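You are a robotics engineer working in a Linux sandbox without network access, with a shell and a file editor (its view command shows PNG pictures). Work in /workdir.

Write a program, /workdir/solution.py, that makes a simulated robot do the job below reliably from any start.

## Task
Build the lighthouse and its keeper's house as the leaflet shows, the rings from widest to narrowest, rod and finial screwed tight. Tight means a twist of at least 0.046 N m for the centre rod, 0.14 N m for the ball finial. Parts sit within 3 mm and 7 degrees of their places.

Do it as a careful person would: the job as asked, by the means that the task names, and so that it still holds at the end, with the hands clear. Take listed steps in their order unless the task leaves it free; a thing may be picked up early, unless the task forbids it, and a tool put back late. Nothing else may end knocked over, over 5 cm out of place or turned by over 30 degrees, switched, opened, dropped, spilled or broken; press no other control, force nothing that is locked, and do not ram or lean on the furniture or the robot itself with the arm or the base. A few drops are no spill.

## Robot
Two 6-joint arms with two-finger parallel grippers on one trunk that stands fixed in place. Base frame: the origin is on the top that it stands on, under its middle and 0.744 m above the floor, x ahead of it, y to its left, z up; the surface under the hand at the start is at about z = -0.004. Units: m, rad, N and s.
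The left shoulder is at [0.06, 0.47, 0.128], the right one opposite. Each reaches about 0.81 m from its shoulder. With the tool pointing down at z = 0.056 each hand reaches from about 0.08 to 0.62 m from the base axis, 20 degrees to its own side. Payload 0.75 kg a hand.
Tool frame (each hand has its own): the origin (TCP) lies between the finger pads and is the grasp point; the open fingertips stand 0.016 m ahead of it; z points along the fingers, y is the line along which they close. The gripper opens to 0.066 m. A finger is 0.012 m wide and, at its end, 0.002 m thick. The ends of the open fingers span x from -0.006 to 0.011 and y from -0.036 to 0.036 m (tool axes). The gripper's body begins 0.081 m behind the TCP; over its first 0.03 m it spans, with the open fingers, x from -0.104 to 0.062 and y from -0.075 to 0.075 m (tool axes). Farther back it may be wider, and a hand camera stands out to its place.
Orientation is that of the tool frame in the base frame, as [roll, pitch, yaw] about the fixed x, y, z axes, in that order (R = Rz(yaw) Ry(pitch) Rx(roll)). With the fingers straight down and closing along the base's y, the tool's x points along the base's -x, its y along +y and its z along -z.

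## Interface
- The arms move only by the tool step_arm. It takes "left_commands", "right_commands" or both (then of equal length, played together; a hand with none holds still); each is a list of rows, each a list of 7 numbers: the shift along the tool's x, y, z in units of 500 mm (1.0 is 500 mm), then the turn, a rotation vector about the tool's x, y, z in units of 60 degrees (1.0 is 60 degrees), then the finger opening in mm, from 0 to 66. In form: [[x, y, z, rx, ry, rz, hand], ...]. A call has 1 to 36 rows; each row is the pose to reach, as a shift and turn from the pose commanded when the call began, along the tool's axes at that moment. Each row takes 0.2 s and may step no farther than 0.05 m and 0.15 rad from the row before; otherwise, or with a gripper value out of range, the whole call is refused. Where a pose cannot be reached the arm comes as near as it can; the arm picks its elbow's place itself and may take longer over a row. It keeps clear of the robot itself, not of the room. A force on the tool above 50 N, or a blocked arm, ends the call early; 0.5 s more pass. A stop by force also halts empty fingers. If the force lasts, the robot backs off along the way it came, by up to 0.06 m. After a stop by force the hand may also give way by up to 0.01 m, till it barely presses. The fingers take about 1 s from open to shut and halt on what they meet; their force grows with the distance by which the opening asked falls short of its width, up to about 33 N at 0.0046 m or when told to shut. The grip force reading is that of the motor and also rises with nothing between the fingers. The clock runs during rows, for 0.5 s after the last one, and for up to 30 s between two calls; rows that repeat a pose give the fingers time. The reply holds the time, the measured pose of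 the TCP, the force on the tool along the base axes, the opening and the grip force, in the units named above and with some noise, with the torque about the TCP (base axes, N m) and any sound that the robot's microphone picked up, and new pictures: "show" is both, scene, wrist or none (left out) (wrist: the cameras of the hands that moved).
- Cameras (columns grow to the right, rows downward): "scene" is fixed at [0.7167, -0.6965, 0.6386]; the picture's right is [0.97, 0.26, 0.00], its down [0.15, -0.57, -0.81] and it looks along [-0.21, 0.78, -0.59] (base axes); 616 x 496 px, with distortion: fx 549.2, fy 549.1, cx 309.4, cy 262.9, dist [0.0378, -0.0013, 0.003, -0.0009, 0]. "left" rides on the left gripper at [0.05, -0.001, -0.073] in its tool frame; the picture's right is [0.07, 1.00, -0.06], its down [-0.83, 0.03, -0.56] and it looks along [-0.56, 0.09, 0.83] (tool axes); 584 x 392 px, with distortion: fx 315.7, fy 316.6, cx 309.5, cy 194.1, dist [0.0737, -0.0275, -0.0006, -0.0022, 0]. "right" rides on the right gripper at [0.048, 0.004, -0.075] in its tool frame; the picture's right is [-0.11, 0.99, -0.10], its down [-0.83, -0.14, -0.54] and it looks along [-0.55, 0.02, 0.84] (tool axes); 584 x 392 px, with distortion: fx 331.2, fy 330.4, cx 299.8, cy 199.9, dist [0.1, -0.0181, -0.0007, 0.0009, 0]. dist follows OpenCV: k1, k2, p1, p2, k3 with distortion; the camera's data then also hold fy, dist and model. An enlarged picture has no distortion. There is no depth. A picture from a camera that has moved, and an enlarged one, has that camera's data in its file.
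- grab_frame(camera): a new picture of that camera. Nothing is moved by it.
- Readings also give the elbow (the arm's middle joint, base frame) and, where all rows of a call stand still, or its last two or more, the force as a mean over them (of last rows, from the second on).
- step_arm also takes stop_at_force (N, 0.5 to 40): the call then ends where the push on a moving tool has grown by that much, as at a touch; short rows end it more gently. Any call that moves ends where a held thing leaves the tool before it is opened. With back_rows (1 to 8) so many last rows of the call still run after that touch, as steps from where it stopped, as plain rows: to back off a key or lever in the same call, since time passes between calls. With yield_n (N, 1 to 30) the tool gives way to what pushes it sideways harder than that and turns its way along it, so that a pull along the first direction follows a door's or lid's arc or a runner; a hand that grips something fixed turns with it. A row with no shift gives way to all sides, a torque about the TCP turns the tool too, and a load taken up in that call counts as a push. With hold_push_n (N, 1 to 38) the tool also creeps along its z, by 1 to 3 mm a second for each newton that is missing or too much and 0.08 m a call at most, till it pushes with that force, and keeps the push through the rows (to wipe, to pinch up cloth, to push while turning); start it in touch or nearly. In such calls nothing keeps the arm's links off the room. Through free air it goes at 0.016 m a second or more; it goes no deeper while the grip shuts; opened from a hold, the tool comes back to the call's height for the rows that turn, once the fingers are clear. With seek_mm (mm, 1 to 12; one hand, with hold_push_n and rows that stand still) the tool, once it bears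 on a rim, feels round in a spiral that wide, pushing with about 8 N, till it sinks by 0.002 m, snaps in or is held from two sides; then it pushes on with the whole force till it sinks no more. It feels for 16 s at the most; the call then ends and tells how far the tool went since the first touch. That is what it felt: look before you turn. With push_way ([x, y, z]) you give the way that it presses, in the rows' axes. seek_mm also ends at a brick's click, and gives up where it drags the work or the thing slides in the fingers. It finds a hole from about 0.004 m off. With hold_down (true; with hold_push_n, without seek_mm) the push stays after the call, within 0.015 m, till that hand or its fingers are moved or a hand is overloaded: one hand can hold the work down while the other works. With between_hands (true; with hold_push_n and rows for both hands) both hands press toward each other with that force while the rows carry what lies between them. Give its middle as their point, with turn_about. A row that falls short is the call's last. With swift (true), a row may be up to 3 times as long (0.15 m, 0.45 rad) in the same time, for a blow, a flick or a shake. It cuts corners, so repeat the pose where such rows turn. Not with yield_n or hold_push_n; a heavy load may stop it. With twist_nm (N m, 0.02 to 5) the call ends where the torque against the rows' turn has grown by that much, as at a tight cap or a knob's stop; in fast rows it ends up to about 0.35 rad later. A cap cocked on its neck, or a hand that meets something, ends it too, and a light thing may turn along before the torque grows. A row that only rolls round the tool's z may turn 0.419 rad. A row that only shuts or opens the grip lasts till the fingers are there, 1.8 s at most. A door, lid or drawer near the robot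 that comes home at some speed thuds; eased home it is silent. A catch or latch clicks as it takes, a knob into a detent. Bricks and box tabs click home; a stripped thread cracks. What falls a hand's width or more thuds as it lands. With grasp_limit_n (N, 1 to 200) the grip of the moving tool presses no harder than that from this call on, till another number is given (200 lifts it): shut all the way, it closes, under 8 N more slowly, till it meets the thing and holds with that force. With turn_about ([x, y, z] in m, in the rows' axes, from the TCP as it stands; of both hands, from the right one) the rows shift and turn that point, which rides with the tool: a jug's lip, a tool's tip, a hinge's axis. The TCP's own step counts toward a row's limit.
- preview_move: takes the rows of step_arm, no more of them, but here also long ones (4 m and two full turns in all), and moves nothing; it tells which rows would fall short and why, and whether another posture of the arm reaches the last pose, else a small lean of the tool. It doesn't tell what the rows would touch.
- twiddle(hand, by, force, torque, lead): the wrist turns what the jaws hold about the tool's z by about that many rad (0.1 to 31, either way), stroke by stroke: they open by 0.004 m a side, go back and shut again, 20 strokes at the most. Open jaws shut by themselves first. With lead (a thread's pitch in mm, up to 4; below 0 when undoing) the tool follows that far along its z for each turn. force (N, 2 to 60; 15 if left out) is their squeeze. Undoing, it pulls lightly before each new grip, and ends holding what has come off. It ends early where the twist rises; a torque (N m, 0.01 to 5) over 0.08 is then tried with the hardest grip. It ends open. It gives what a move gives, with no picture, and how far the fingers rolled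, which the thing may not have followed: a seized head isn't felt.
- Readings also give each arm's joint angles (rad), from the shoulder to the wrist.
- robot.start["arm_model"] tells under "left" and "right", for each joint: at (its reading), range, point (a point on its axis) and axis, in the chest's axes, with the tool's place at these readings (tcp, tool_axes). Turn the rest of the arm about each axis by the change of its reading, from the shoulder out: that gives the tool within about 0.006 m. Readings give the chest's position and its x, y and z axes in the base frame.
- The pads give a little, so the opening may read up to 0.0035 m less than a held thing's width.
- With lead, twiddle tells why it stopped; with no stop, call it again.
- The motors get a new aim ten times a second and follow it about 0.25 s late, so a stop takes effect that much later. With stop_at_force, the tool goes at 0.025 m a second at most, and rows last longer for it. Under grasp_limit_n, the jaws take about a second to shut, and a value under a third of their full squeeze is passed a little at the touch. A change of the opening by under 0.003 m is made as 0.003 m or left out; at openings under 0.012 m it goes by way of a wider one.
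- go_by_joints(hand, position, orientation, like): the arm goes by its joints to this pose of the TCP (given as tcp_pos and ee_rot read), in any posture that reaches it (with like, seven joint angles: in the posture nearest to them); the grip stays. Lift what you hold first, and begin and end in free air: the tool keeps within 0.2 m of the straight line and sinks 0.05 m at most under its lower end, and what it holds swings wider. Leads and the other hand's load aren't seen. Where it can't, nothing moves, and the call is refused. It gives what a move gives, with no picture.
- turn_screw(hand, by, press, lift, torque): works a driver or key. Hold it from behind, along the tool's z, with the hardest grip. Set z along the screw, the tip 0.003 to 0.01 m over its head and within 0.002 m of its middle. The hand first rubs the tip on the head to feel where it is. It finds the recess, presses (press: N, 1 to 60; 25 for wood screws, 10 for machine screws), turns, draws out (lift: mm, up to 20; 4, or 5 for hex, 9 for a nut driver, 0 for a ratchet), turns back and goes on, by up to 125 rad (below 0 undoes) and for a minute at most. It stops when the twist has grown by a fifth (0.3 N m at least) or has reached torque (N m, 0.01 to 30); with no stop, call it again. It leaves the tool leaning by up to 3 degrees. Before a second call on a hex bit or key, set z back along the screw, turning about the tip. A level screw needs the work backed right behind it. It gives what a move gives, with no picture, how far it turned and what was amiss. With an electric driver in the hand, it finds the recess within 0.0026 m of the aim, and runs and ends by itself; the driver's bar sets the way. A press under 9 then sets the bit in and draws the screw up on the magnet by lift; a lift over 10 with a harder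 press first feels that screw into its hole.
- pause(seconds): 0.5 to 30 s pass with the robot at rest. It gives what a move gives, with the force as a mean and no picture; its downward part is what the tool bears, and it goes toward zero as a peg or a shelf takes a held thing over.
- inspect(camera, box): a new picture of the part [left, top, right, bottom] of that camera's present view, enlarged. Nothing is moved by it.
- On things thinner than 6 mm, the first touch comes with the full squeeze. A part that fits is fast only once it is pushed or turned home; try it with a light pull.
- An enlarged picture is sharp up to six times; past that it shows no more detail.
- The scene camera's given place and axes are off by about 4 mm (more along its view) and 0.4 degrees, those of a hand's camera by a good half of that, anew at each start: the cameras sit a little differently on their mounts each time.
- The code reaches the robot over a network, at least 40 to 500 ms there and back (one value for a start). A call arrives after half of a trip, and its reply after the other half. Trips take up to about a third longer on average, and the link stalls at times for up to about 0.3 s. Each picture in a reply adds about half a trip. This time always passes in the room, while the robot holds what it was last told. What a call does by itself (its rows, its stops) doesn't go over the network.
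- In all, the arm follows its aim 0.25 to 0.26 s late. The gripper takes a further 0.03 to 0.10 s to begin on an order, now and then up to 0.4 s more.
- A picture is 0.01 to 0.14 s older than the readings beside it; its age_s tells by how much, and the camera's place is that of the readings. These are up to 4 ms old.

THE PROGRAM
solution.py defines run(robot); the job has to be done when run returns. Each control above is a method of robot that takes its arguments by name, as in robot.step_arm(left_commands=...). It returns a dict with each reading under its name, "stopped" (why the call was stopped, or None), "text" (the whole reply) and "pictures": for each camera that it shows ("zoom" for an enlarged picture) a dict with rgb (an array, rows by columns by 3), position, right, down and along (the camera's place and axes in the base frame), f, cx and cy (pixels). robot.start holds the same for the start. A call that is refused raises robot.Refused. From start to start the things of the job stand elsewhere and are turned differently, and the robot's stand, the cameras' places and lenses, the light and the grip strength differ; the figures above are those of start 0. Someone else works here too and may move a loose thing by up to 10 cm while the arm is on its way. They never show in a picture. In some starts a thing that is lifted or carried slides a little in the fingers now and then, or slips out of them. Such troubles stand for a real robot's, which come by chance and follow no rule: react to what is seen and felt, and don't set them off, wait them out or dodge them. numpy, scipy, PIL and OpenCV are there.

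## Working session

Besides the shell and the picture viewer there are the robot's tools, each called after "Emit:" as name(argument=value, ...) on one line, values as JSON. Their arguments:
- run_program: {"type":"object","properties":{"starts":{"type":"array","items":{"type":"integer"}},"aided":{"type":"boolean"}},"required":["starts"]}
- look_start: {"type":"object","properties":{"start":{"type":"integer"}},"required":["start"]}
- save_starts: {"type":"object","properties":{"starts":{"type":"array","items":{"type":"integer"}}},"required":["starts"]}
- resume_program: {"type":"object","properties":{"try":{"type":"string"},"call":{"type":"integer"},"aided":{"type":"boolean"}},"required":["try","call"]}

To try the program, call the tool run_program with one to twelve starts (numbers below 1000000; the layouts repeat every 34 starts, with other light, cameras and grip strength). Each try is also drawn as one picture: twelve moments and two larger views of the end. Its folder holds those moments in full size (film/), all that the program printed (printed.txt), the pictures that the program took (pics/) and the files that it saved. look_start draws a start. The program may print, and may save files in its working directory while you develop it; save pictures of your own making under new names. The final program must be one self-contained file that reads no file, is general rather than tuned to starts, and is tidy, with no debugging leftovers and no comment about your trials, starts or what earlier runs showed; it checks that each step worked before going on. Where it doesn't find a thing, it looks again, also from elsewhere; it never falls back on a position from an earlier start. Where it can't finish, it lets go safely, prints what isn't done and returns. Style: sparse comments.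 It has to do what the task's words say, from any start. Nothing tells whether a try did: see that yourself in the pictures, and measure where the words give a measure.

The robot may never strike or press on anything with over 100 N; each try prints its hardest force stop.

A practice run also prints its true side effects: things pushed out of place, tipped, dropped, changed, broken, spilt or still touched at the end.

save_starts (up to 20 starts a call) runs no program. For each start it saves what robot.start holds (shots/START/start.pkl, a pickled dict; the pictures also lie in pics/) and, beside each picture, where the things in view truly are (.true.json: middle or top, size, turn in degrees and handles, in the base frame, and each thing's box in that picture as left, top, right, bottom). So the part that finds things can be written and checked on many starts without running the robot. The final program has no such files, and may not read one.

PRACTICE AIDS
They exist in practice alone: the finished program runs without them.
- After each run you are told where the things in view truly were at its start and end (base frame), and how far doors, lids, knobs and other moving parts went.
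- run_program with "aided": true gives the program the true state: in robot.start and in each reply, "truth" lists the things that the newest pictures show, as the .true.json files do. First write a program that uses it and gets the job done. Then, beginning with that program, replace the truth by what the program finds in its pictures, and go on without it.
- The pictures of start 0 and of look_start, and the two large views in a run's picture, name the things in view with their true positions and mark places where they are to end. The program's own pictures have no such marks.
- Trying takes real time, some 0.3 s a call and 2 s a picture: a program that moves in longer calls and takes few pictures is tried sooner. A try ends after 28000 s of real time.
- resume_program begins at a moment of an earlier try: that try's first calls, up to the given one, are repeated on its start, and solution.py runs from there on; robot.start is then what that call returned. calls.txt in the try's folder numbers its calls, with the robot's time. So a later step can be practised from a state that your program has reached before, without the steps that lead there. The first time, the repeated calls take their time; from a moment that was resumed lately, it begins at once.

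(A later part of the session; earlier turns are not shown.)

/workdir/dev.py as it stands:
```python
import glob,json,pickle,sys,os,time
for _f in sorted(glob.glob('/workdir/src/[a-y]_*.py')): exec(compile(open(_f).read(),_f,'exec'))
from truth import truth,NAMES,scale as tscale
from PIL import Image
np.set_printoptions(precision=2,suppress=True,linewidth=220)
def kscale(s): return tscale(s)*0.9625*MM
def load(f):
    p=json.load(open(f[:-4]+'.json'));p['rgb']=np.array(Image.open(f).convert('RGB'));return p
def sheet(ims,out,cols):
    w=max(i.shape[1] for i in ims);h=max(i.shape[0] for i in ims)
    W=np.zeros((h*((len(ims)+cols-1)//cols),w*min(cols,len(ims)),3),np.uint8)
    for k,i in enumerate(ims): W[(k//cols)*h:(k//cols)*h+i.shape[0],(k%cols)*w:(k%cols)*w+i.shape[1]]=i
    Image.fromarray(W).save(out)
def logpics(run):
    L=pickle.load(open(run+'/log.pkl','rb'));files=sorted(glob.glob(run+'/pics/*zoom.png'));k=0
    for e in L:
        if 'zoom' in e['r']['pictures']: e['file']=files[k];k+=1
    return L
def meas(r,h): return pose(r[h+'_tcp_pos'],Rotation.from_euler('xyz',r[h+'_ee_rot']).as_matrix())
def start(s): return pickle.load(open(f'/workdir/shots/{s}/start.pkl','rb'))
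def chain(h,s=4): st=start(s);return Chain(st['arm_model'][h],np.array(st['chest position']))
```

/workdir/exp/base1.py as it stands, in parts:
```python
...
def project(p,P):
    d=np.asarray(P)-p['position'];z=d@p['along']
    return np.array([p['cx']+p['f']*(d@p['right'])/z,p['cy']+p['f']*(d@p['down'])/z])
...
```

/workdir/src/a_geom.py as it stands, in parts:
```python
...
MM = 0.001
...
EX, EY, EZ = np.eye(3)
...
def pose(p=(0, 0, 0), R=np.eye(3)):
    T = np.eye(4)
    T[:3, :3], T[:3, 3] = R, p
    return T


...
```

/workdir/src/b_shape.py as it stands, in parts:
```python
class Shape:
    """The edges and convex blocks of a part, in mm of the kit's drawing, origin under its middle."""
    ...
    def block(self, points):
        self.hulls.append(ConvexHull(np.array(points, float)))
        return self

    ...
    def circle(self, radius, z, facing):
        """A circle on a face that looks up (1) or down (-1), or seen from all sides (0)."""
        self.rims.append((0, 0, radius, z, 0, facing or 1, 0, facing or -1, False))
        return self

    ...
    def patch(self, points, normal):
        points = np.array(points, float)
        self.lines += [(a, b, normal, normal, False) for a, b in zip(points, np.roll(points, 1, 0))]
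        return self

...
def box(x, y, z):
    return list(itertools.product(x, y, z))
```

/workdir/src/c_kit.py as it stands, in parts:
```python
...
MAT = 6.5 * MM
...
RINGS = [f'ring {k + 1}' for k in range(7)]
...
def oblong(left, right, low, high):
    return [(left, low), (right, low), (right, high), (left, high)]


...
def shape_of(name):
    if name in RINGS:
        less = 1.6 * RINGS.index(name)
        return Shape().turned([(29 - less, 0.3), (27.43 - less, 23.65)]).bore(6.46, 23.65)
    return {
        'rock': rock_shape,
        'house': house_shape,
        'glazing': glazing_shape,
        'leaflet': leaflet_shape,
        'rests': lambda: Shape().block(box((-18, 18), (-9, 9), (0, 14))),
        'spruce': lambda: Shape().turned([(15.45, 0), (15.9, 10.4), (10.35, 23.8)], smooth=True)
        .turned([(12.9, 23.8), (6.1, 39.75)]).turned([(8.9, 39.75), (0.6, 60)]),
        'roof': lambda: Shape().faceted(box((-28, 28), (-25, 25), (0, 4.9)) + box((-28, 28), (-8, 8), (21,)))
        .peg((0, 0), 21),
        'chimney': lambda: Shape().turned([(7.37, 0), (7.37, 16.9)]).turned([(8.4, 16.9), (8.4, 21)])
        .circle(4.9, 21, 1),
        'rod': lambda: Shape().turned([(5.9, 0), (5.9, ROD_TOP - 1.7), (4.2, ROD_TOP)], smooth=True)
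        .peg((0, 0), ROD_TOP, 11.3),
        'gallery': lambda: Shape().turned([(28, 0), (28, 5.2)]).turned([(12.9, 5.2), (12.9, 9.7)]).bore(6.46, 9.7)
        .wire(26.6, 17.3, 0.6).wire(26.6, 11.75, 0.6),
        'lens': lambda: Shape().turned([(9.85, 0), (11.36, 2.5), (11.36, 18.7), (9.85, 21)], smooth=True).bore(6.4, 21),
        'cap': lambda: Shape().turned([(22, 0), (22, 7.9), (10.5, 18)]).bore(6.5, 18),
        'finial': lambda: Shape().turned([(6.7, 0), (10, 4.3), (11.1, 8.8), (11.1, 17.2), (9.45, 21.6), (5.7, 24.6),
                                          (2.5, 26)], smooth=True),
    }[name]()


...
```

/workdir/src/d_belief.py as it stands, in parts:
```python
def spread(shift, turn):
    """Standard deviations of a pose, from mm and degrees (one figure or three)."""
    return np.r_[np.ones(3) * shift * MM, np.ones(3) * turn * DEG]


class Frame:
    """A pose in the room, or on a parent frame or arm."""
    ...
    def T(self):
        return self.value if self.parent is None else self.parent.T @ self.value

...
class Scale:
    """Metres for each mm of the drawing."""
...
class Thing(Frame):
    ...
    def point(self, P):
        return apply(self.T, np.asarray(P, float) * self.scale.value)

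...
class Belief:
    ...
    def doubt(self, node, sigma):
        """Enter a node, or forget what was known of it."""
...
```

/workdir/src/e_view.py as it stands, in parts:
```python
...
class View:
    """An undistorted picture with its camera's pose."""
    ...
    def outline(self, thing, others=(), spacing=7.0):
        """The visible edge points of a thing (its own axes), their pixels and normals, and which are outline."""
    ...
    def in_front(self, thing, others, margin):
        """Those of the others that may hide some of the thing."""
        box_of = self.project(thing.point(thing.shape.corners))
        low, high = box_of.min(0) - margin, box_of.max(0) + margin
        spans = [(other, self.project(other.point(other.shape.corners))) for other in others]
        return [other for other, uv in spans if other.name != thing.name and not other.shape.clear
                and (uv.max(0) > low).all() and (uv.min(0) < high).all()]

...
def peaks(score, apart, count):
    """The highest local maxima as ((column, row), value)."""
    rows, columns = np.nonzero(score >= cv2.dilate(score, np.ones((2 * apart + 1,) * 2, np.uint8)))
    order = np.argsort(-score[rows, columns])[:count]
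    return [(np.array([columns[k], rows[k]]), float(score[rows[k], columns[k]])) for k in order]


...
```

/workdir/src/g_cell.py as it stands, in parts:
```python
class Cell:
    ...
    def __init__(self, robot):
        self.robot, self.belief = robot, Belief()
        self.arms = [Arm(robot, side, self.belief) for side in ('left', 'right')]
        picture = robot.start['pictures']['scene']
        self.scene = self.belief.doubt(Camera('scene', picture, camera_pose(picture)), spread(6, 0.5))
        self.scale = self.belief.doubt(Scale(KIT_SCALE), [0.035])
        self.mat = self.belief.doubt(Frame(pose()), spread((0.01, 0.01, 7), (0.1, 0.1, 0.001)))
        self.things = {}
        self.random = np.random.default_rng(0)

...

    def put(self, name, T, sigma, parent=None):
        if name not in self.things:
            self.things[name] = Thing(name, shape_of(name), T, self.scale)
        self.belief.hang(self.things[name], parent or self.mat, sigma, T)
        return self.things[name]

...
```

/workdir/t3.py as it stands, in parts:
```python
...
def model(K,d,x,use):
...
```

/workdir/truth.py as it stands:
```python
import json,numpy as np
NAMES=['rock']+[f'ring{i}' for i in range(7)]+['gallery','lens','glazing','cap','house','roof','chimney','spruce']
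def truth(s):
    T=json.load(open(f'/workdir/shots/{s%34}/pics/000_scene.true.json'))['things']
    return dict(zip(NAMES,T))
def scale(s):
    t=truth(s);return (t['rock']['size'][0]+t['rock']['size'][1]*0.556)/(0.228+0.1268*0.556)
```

Emit:
run_program(starts=[69,72,76,77,80,90], aided=true)

```text
start 69: the program ran to its end; ended at 10 s after 14 calls; force stops 0; side effects: none; picture: runs/014_start69/film.png
truly, at the start (base frame, m): rock base middle [0.392, -0.062, 0.013], turned 84.0 degrees; tower ring middle [0.387, -0.499, 0.004], turned -67.0 degrees; tower ring middle [0.296, -0.327, 0.01], turned -112.0 degrees; tower ring middle [0.394, 0.121, 0.01], turned 143.0 degrees; tower ring middle [0.425, 0.323, 0.01], turned -139.0 degrees; tower ring middle [0.574, -0.151, 0.01], turned -69.0 degrees; tower ring middle [0.383, -0.238, 0.01], turned 0.0 degrees; tower ring middle [0.652, 0.103, 0.007], turned 95.0 degrees; gallery middle [0.308, -0.254, 0.007], turned -133.0 degrees; beacon lens middle [0.641, 0.23, 0.009], turned -62.0 degrees; lamp glazing middle [0.337, 0.252, 0.007], turned 69.0 degrees; tower roof middle [0.56, -0.364, 0.006], turned 74.0 degrees; keeper house middle [0.426, 0.227, 0.018], turned 16.0 degrees; house roof middle [0.225, -0.406, 0.01], turned 23.0 degrees; chimney middle [0.551, 0.298, 0.009], turned 55.0 degrees; toy spruce middle [0.475, -0.277, 0.027], turned -63.0 degrees
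truly, at the end (base frame, m): rock base middle [0.392, -0.062, 0.013], turned 84.0 degrees; tower ring middle [0.387, -0.499, 0.004], turned -67.0 degrees; tower ring middle [0.296, -0.327, 0.01], turned -112.0 degrees; tower ring middle [0.394, 0.121, 0.01], turned 143.0 degrees; tower ring middle [0.425, 0.323, 0.01], turned -139.0 degrees; tower ring middle [0.574, -0.151, 0.01], turned -69.0 degrees; tower ring middle [0.383, -0.238, 0.01], turned 0.0 degrees; tower ring middle [0.652, 0.103, 0.007], turned 95.0 degrees; gallery middle [0.308, -0.254, 0.007], turned -133.0 degrees; beacon lens middle [0.641, 0.23, 0.009], turned -62.0 degrees; lamp glazing middle [0.337, 0.252, 0.007], turned 69.0 degrees; tower roof middle [0.56, -0.364, 0.006], turned 74.0 degrees; keeper house middle [0.426, 0.227, 0.018], turned 16.0 degrees; house roof middle [0.225, -0.406, 0.01], turned 23.0 degrees; chimney middle [0.551, 0.298, 0.009], turned 55.0 degrees; toy spruce middle [0.475, -0.277, 0.027], turned -63.0 degrees

start 72: the program ran to its end; ended at 9 s after 14 calls; force stops 0; side effects: none; picture: runs/014_start72/film.png
truly, at the start (base frame, m): rock base middle [0.429, -0.05, 0.012], turned 79.0 degrees; tower ring middle [0.441, 0.122, 0.009], turned -100.0 degrees; tower ring middle [0.415, -0.379, 0.009], turned 153.0 degrees; tower ring middle [0.504, -0.23, 0.009], turned 99.0 degrees; tower ring middle [0.654, 0.013, 0.009], turned 109.0 degrees; tower ring middle [0.459, -0.426, 0.009], turned 139.0 degrees; tower ring middle [0.618, -0.263, 0.009], turned 94.0 degrees; tower ring middle [0.488, 0.239, 0.009], turned -19.0 degrees; gallery middle [0.407, -0.259, 0.006], turned 127.0 degrees; beacon lens middle [0.489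, 0.168, 0.007], turned 145.0 degrees; lamp glazing middle [0.394, 0.19, 0.012], turned -23.0 degrees; tower roof middle [0.515, -0.309, 0.006], turned -86.0 degrees; keeper house middle [0.359, 0.255, 0.014], turned 5.0 degrees; house roof middle [0.312, -0.412, 0.009], turned -17.0 degrees; chimney middle [0.553, 0.003, 0.007], turned 172.0 degrees; toy spruce middle [0.629, -0.312, 0.027], turned -10.0 degrees
truly, at the end (base frame, m): rock base middle [0.429, -0.05, 0.012], turned 79.0 degrees; tower ring middle [0.441, 0.122, 0.009], turned -100.0 degrees; tower ring middle [0.415, -0.379, 0.009], turned 153.0 degrees; tower ring middle [0.504, -0.23, 0.009], turned 99.0 degrees; tower ring middle [0.654, 0.013, 0.009], turned 109.0 degrees; tower ring middle [0.459, -0.426, 0.009], turned 139.0 degrees; tower ring middle [0.618, -0.263, 0.009], turned 94.0 degrees; tower ring middle [0.488, 0.239, 0.009], turned -19.0 degrees; gallery middle [0.407, -0.259, 0.006], turned 127.0 degrees; beacon lens middle [0.489, 0.168, 0.007], turned 145.0 degrees; lamp glazing middle [0.394, 0.19, 0.012], turned -23.0 degrees; tower roof middle [0.515, -0.309, 0.006], turned -86.0 degrees; keeper house middle [0.359, 0.255, 0.014], turned 5.0 degrees; house roof middle [0.312, -0.412, 0.009], turned -17.0 degrees; chimney middle [0.553, 0.003, 0.007], turned 172.0 degrees; toy spruce middle [0.629, -0.312, 0.027], turned -10.0 degrees

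start 76: the program ran to its end; ended at 8 s after 14 calls; force stops 0; side effects: none; picture: runs/014_start76/film.png
truly, at the start (base frame, m): rock base middle [0.48, 0.091, 0.017], turned 110.0 degrees; tower ring middle [0.442, 0.242, 0.014], turned -157.0 degrees; tower ring middle [0.562, 0.372, 0.014], turned -77.0 degrees; tower ring middle [0.372, -0.185, 0.008], turned -170.0 degrees; tower ring middle [0.6, -0.101, 0.014], turned -54.0 degrees; tower ring middle [0.65, 0.158, 0.014], turned 45.0 degrees; tower ring middle [0.533, -0.312, 0.014], turned -160.0 degrees; tower ring middle [0.663, 0.244, 0.014], turned -169.0 degrees; gallery middle [0.435, -0.193, 0.011], turned 47.0 degrees; beacon lens middle [0.634, 0.375, 0.013], turned 137.0 degrees; lamp glazing middle [0.349, 0.436, 0.014], turned -5.0 degrees; tower roof middle [0.596, -0.257, 0.011], turned 38.0 degrees; keeper house middle [0.35, 0.355, 0.019], turned 172.0 degrees; house roof middle [0.422, -0.298, 0.017], turned -40.0 degrees; chimney middle [0.463, 0.407, 0.013], turned 83.0 degrees; toy spruce middle [0.675, -0.193, 0.031], turned 54.0 degrees
truly, at the end (base frame, m): rock base middle [0.48, 0.091, 0.017], turned 110.0 degrees; tower ring middle [0.442, 0.242, 0.014], turned -157.0 degrees; tower ring middle [0.562, 0.372, 0.014], turned -77.0 degrees; tower ring middle [0.372, -0.185, 0.008], turned -170.0 degrees; tower ring middle [0.6, -0.101, 0.014], turned -54.0 degrees; tower ring middle [0.65, 0.158, 0.014], turned 45.0 degrees; tower ring middle [0.533, -0.312, 0.014], turned -160.0 degrees; tower ring middle [0.663, 0.244, 0.014], turned -169.0 degrees; gallery middle [0.435, -0.193, 0.011], turned 47.0 degrees; beacon lens middle [0.634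, 0.375, 0.013], turned 137.0 degrees; lamp glazing middle [0.349, 0.436, 0.014], turned -5.0 degrees; tower roof middle [0.596, -0.257, 0.011], turned 38.0 degrees; keeper house middle [0.35, 0.355, 0.019], turned 172.0 degrees; house roof middle [0.422, -0.298, 0.017], turned -40.0 degrees; chimney middle [0.463, 0.407, 0.013], turned 83.0 degrees; toy spruce middle [0.675, -0.193, 0.031], turned 54.0 degrees

start 77: the program ran to its end; ended at 11 s after 14 calls; force stops 0; side effects: none; picture: runs/014_start77/film.png
truly, at the start (base frame, m): rock base middle [0.439, -0.007, 0.013], turned 84.0 degrees; tower ring middle [0.669, -0.22, 0.008], turned -179.0 degrees; tower ring middle [0.448, -0.182, 0.01], turned -20.0 degrees; tower ring middle [0.429, 0.152, 0.01], turned 10.0 degrees; tower ring middle [0.537, -0.288, 0.01], turned 48.0 degrees; tower ring middle [0.513, 0.26, 0.01], turned 39.0 degrees; tower ring middle [0.623, 0.073, 0.01], turned -115.0 degrees; tower ring middle [0.543, 0.105, 0.01], turned 125.0 degrees; gallery middle [0.391, -0.25, 0.007], turned -103.0 degrees; beacon lens middle [0.617, 0.271, 0.008], turned 164.0 degrees; lamp glazing middle [0.322, 0.245, 0.01], turned -37.0 degrees; tower roof middle [0.565, -0.369, 0.007], turned 45.0 degrees; keeper house middle [0.371, 0.315, 0.018], turned -113.0 degrees; house roof middle [0.458, -0.37, 0.012], turned -16.0 degrees; chimney middle [0.463, 0.378, 0.008], turned -72.0 degrees; toy spruce middle [0.493, -0.445, 0.028], turned -169.0 degrees
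truly, at the end (base frame, m): rock base middle [0.439, -0.007, 0.013], turned 84.0 degrees; tower ring middle [0.669, -0.22, 0.008], turned -179.0 degrees; tower ring middle [0.448, -0.182, 0.01], turned -20.0 degrees; tower ring middle [0.429, 0.152, 0.01], turned 10.0 degrees; tower ring middle [0.537, -0.288, 0.01], turned 48.0 degrees; tower ring middle [0.513, 0.26, 0.01], turned 39.0 degrees; tower ring middle [0.623, 0.073, 0.01], turned -115.0 degrees; tower ring middle [0.543, 0.105, 0.01], turned 125.0 degrees; gallery middle [0.391, -0.25, 0.007], turned -103.0 degrees; beacon lens middle [0.617, 0.271, 0.008], turned 164.0 degrees; lamp glazing middle [0.322, 0.245, 0.01], turned -37.0 degrees; tower roof middle [0.565, -0.369, 0.007], turned 45.0 degrees; keeper house middle [0.371, 0.315, 0.018], turned -113.0 degrees; house roof middle [0.458, -0.37, 0.012], turned -16.0 degrees; chimney middle [0.463, 0.378, 0.008], turned -72.0 degrees; toy spruce middle [0.493, -0.445, 0.028], turned -169.0 degrees

start 80: the program ran to its end; ended at 8 s after 14 calls; force stops 0; side effects: none; picture: runs/014_start80/film.png
truly, at the start (base frame, m): rock base middle [0.451, 0.069, 0.014], turned 115.0 degrees; tower ring middle [0.59, -0.344, 0.008], turned -67.0 degrees; tower ring middle [0.388, 0.211, 0.011], turned 180.0 degrees; tower ring middle [0.354, 0.398, 0.011], turned 89.0 degrees; tower ring middle [0.596, -0.147, 0.011], turned 0.0 degrees; tower ring middle [0.423, -0.2, 0.011], turned 96.0 degrees; tower ring middle [0.701, -0.105, 0.008], turned -7.0 degrees; tower ring middle [0.361, 0.288, 0.011], turned -107.0 degrees; gallery middle [0.443, -0.262, 0.008], turned 25.0 degrees; beacon lens middle [0.656, 0.009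, 0.01], turned -104.0 degrees; lamp glazing middle [0.44, 0.445, 0.014], turned -30.0 degrees; tower roof middle [0.714, -0.183, 0.006], turned -110.0 degrees; keeper house middle [0.256, 0.306, 0.013], turned 143.0 degrees; house roof middle [0.439, -0.124, 0.013], turned 116.0 degrees; chimney middle [0.55, 0.368, 0.01], turned 146.0 degrees; toy spruce middle [0.629, -0.243, 0.028], turned -45.0 degrees
truly, at the end (base frame, m): rock base middle [0.451, 0.069, 0.014], turned 115.0 degrees; tower ring middle [0.59, -0.344, 0.008], turned -67.0 degrees; tower ring middle [0.388, 0.211, 0.011], turned 180.0 degrees; tower ring middle [0.354, 0.398, 0.011], turned 89.0 degrees; tower ring middle [0.596, -0.147, 0.011], turned 0.0 degrees; tower ring middle [0.423, -0.2, 0.011], turned 96.0 degrees; tower ring middle [0.701, -0.105, 0.008], turned -7.0 degrees; tower ring middle [0.361, 0.288, 0.011], turned -107.0 degrees; gallery middle [0.443, -0.262, 0.008], turned 25.0 degrees; beacon lens middle [0.656, 0.009, 0.01], turned -104.0 degrees; lamp glazing middle [0.44, 0.445, 0.014], turned -30.0 degrees; tower roof middle [0.714, -0.183, 0.006], turned -110.0 degrees; keeper house middle [0.256, 0.306, 0.013], turned 143.0 degrees; house roof middle [0.439, -0.124, 0.013], turned 116.0 degrees; chimney middle [0.55, 0.368, 0.01], turned 146.0 degrees; toy spruce middle [0.629, -0.243, 0.028], turned -45.0 degrees

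start 90: the program ran to its end; ended at 8 s after 14 calls; force stops 0; side effects: none; picture: runs/014_start90/film.png
truly, at the start (base frame, m): rock base middle [0.461, -0.049, 0.018], turned 71.0 degrees; tower ring middle [0.645, -0.148, 0.015], turned 84.0 degrees; tower ring middle [0.433, -0.226, 0.015], turned -59.0 degrees; tower ring middle [0.416, -0.306, 0.015], turned 70.0 degrees; tower ring middle [0.64, -0.04, 0.015], turned -152.0 degrees; tower ring middle [0.438, -0.451, 0.015], turned 35.0 degrees; tower ring middle [0.344, -0.411, 0.015], turned -51.0 degrees; tower ring middle [0.445, 0.274, 0.015], turned -39.0 degrees; gallery middle [0.454, 0.125, 0.012], turned 21.0 degrees; beacon lens middle [0.466, 0.334, 0.014], turned -180.0 degrees; lamp glazing middle [0.549, 0.218, 0.018], turned -140.0 degrees; tower roof middle [0.658, 0.243, 0.012], turned 28.0 degrees; keeper house middle [0.391, 0.237, 0.023], turned -104.0 degrees; house roof middle [0.32, -0.308, 0.016], turned -55.0 degrees; chimney middle [0.391, 0.389, 0.005], turned -177.0 degrees; toy spruce middle [0.528, -0.394, 0.033], turned 49.0 degrees
truly, at the end (base frame, m): rock base middle [0.461, -0.049, 0.018], turned 71.0 degrees; tower ring middle [0.645, -0.148, 0.015], turned 84.0 degrees; tower ring middle [0.433, -0.226, 0.015], turned -59.0 degrees; tower ring middle [0.416, -0.306, 0.015], turned 70.0 degrees; tower ring middle [0.64, -0.04, 0.015], turned -152.0 degrees; tower ring middle [0.438, -0.451, 0.015], turned 35.0 degrees; tower ring middle [0.344, -0.411, 0.015], turned -51.0 degrees; tower ring middle [0.445, 0.274, 0.015], turned -39.0 degrees; gallery middle [0.454, 0.125, 0.012], turned 21.0 degrees; beacon lens middle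 [0.466, 0.334, 0.014], turned -180.0 degrees; lamp glazing middle [0.549, 0.218, 0.018], turned -140.0 degrees; tower roof middle [0.658, 0.243, 0.012], turned 28.0 degrees; keeper house middle [0.391, 0.237, 0.023], turned -104.0 degrees; house roof middle [0.32, -0.308, 0.016], turned -55.0 degrees; chimney middle [0.391, 0.389, 0.005], turned -177.0 degrees; toy spruce middle [0.528, -0.394, 0.033], turned 49.0 degrees
```

```bash
cd /workdir; ls runs/014_start69 runs/014_start69/pics; python3 -c "
from PIL import Image
import glob
for f in sorted(glob.glob('runs/014*/pano.png')): print(f, Image.open(f).size)"; cat mont.py; ls shots/3 shots/3/pics
```

```text
runs/014_start69:
calls.txt
film
film.png
pano.pkl
pano.png
pics
printed.txt
solution.py

runs/014_start69/pics:
000_left.json
000_left.png
000_right.json
000_right.png
000_scene.json
000_scene.png
006_zoom.json
006_zoom.png
007_zoom.json
007_zoom.png
008_zoom.json
008_zoom.png
009_zoom.json
009_zoom.png
010_zoom.json
010_zoom.png
011_zoom.json
011_zoom.png
012_zoom.json
012_zoom.png
013_zoom.json
013_zoom.png
014_zoom.json
014_zoom.png
015_scene.json
015_scene.png
runs/014_start69/pano.png (1710, 1381)
runs/014_start72/pano.png (1710, 1381)
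runs/014_start76/pano.png (1709, 1382)
runs/014_start77/pano.png (1712, 1386)
runs/014_start80/pano.png (1706, 1386)
runs/014_start90/pano.png (1708, 1379)
import sys
from PIL import Image, ImageDraw
def mont(files,out,cols=3,scale=1.0):
    ims=[Image.open(f).convert('RGB') for f in files]
    if scale!=1: ims=[i.resize((int(i.width*scale),int(i.height*scale)),Image.LANCZOS) for i in ims]
    w=max(i.width for i in ims);h=max(i.height for i in ims)
    rows=(len(ims)+cols-1)//cols
    W=Image.new('RGB',(w*cols,h*rows))
    for k,i in enumerate(ims):
        W.paste(i,((k%cols)*w,(k//cols)*h))
        ImageDraw.Draw(W).text(((k%cols)*w+2,(k//cols)*h+2),files[k].split('/')[-1][:-4],fill=(255,0,255))
    W.save(out)
if __name__=='__main__':
    mont(sys.argv[4:],sys.argv[1],int(sys.argv[2]),float(sys.argv[3]))
shots/3:
pics
start.pkl

shots/3/pics:
000_left.json
000_left.png
000_left.true.json
000_right.json
000_right.png
000_right.true.json
000_scene.json
000_scene.png
000_scene.true.json
```

View /workdir/runs/014_start69/pano.png

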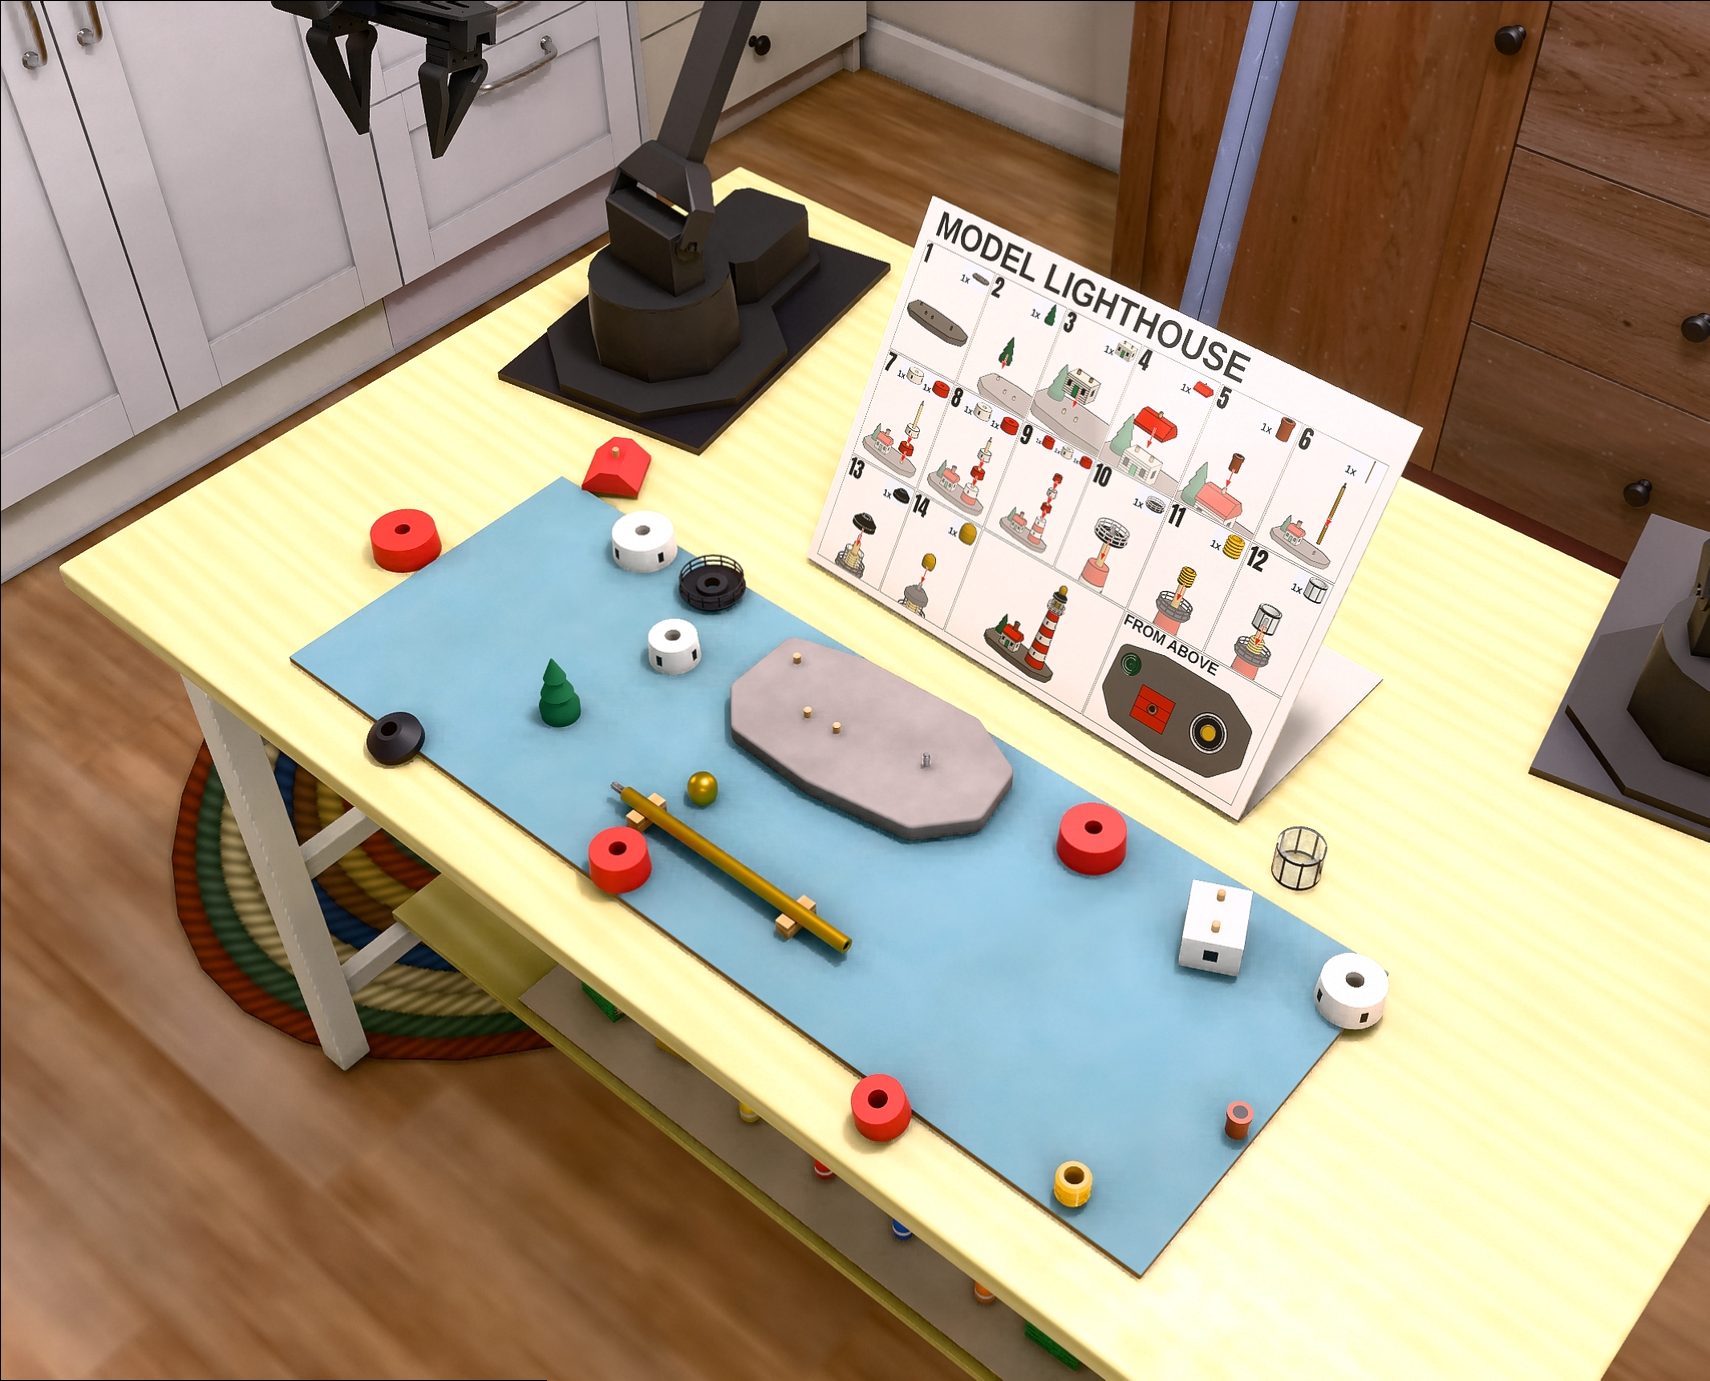

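```bash
cd /workdir; mkdir -p pano; for d in runs/014_*; do s=${d##*start}; cp $d/pano.png pano/$s.png; cp $d/pano.pkl pano/$s.pkl; done; python3 mont.py v/a.png 3 0.38 pano/72.png pano/76.png pano/77.png pano/80.png pano/90.png; ls -la pano | head -5
```

```text
total 31000
drwxr-xr-x  2 agent agent    4096 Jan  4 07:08 .
drwxr-xr-x 12 agent agent    4096 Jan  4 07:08 ..
-rw-r--r--  1 agent agent 2299509 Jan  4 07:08 69.pkl
-rw-r--r--  1 agent agent 2914408 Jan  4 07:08 69.png
```

View /workdir/v/a.png

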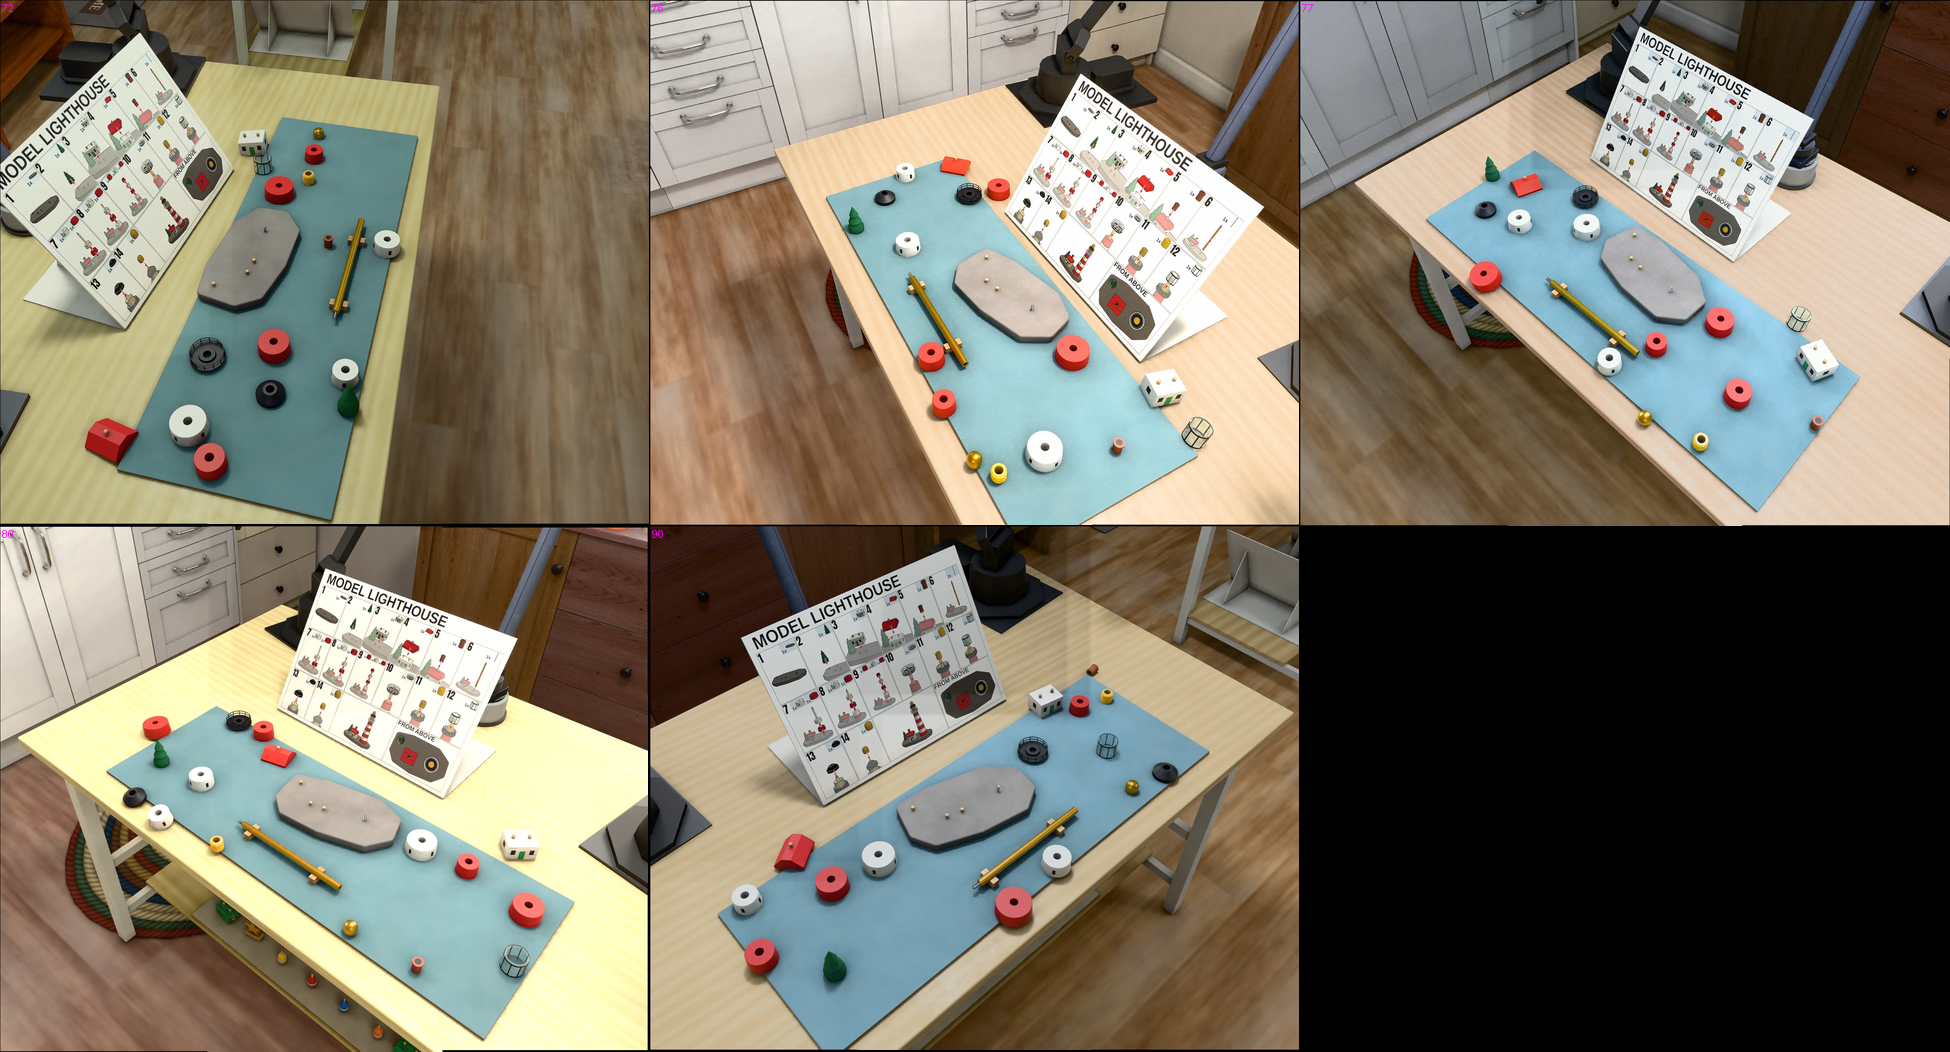

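```bash
cd /workdir
python3 - <<'E'
import re
p='src/c_kit.py';s=open(p).read()
s=s.replace("""        'rests': lambda""","""        'mat': lambda: Shape().patch([(x, y, 6.7) for x, y in oblong(-150, 150, -415, 415)], EZ)
        .block(box((-150, 150), (-415, 415), (0, 6.7))),
        'rests': lambda""")
open(p,'w').write(s)
p='src/g_cell.py';s=open(p).read()
s=s.replace("self.mat = self.belief.doubt(Frame(pose()), spread((0.01, 0.01, 7), (0.1, 0.1, 0.001)))","self.table = self.belief.doubt(Frame(pose(-MAT * EZ)), spread((0.01, 0.01, 6), (0.1, 0.1, 0.001)))")
s=s.replace("Thing(name, shape_of(name), T, self.scale)","self.model(name, T)").replace("parent or self.mat","parent or self.table")
s=s.replace("""    def put(self""","""    def model(self, name, T):
        return Thing(name, shape_of(name), T, Scale(MM) if name == 'leaflet' else self.scale)

    def put(self""")
open(p,'w').write(s)
E
cat > src/e_zfind.py <<'E'


TINTS = {'mat': 'teal', 'rock': 'grey', 'spruce': 'green', 'house': 'white', 'roof': 'red', 'chimney': 'red',
         'rod': 'gold', 'gallery': 'dark', 'lens': 'gold', 'glazing': 'wire', 'cap': 'dark', 'finial': 'gold',
         **{name: ('red', 'white')[k % 2] for k, name in enumerate(RINGS)}}


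class Chart:
    """A view redrawn as a map of the table, with a layer for each of the kit's colours."""
    STEP, CORNER, SIZE = 2.5 * MM, np.array([0.05, -0.75]), (340, 600)

    def __init__(self, view, level, screens):
        cells = np.indices(self.SIZE).transpose(1, 2, 0) * self.STEP + self.CORNER
        uv = view.project(np.dstack([cells, np.full(self.SIZE, level)])).clip(-9, 9999).astype(np.float32)
        free = np.ones(view.rgb.shape[:2], np.float32)
        for thing in screens:
            for hull in thing.shape.hulls:
                X = thing.point(hull.points)
                if ((X - view.T[:3, 3]) @ view.T[:3, 2] > 0.01).all():
                    cv2.fillConvexPoly(free, cv2.convexHull(view.project(X).astype(np.int32)), 0)
        self.seen = cv2.remap(free, uv, None, cv2.INTER_NEAREST)
        r, g, b = cv2.split(cv2.GaussianBlur(view.rgb.astype(np.float32), (0, 0), 0.7))
        most, least = np.maximum(np.maximum(r, g), b) + 20, np.minimum(np.minimum(r, g), b) + 20
        pixels = view.f * self.STEP / (1.3 * (view.T[2, 3] - level))
        thin = np.ones((2 * int(0.7 * pixels) + 3,) * 2, np.uint8)
        layers = {'red': 2.5 * (r - np.maximum(g, b) - np.maximum(g - b, 0) / 2) / most,
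                  'gold': 2.5 * (np.minimum(r, g) - b) / most, 'green': 4 * (g - np.maximum(r, b)) / most,
                  'teal': 3 * (np.minimum(g, b) - r) / most, 'grey': 5 * least / most, 'white': 2 * np.log(least),
                  'dark': -np.log(most), 'wire': 6 * cv2.morphologyEx(np.log(most), cv2.MORPH_BLACKHAT, thin)}
        self.layers = {tint: cv2.remap(cv2.blur(layer, (int(pixels) + 1,) * 2), uv, None, cv2.INTER_LINEAR) * self.seen
                       for tint, layer in layers.items()}

    def contrast(self, tint, footprint):
        """At each cell, by how much a footprint laid there has more of a colour than its surroundings."""
        cells = footprint[:, ::-1] / self.STEP
        half = np.ceil(abs(cells).max(0)).astype(int) + 8
        inner = np.zeros(2 * half[::-1] + 1, np.float32)
        cv2.fillConvexPoly(inner, cv2.convexHull((cells + half).round().astype(np.int32)), 1)
        away = cv2.distanceTransform((inner == 0).astype(np.uint8), cv2.DIST_L2, 3)
        means, shares = [], []
        for kernel in (inner, ((away > 2) & (away < 7)).astype(np.float32)):
            total, share = (cv2.filter2D(layer, -1, kernel / kernel.sum(), borderType=cv2.BORDER_CONSTANT)
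                            for layer in (self.layers[tint], self.seen))
            means.append(total / np.maximum(share, 0.05))
            shares.append(share)
        return (means[0] - means[1]) * np.minimum(1, 1.3 * shares[0]) * (shares[0] > 0.4) * (shares[1] > 0.2)

    def blobs(self, tint, footprints, count):
        """The likeliest spots as (position, contrast for each footprint)."""
        scores = np.array([self.contrast(tint, footprint) for footprint in footprints])
        return [(cell[::-1] * self.STEP + self.CORNER, scores[:, cell[1], cell[0]])
                for cell, value in peaks(scores.max(0), 7, count) if value > 0.1]
E
cat >> dev.py <<'E'
def pano(s):
    d=pickle.load(open(f'/workdir/pano/{s}.pkl','rb'));d['rgb']=np.array(Image.open(f'/workdir/pano/{s}.png').convert('RGB'))
    return View(d,d['T']),d
NEW=['rock']+RINGS+['gallery','lens','glazing','cap','house','roof','chimney','spruce']
def tru(s): return dict(zip(NEW,truth(s).values()))
def draw(view,things,others=(),im=None):
    im=view.rgb.copy() if im is None else im
    for t in things:
        for u in view.outline(t,view.in_front(t,others,0),3)[1]: cv2.circle(im,(int(u[0]),int(u[1])),0 if im.shape[1]<700 else 1,(255,0,255),-1)
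    return im
E
cat > t7.py <<'E'
from dev import *
ims=[]
for s in (69,72,80):
    v,d=pano(s);t0=time.time();c=Chart(v,0.012,[]);print(time.time()-t0)
    row=[]
    for k,l in c.layers.items():
        m=np.median(l[c.seen>0]); row.append(np.clip((l-m)*c.seen*100+90,0,255).astype(np.uint8).T[::-1][50:550,30:290])
    ims.append(np.dstack([np.hstack(row)]*3))
sheet(ims,'v/a.png',1)
E
python3 t7.py
```

```text
0.14532899856567383
0.0938272476196289
0.0862874984741211
```

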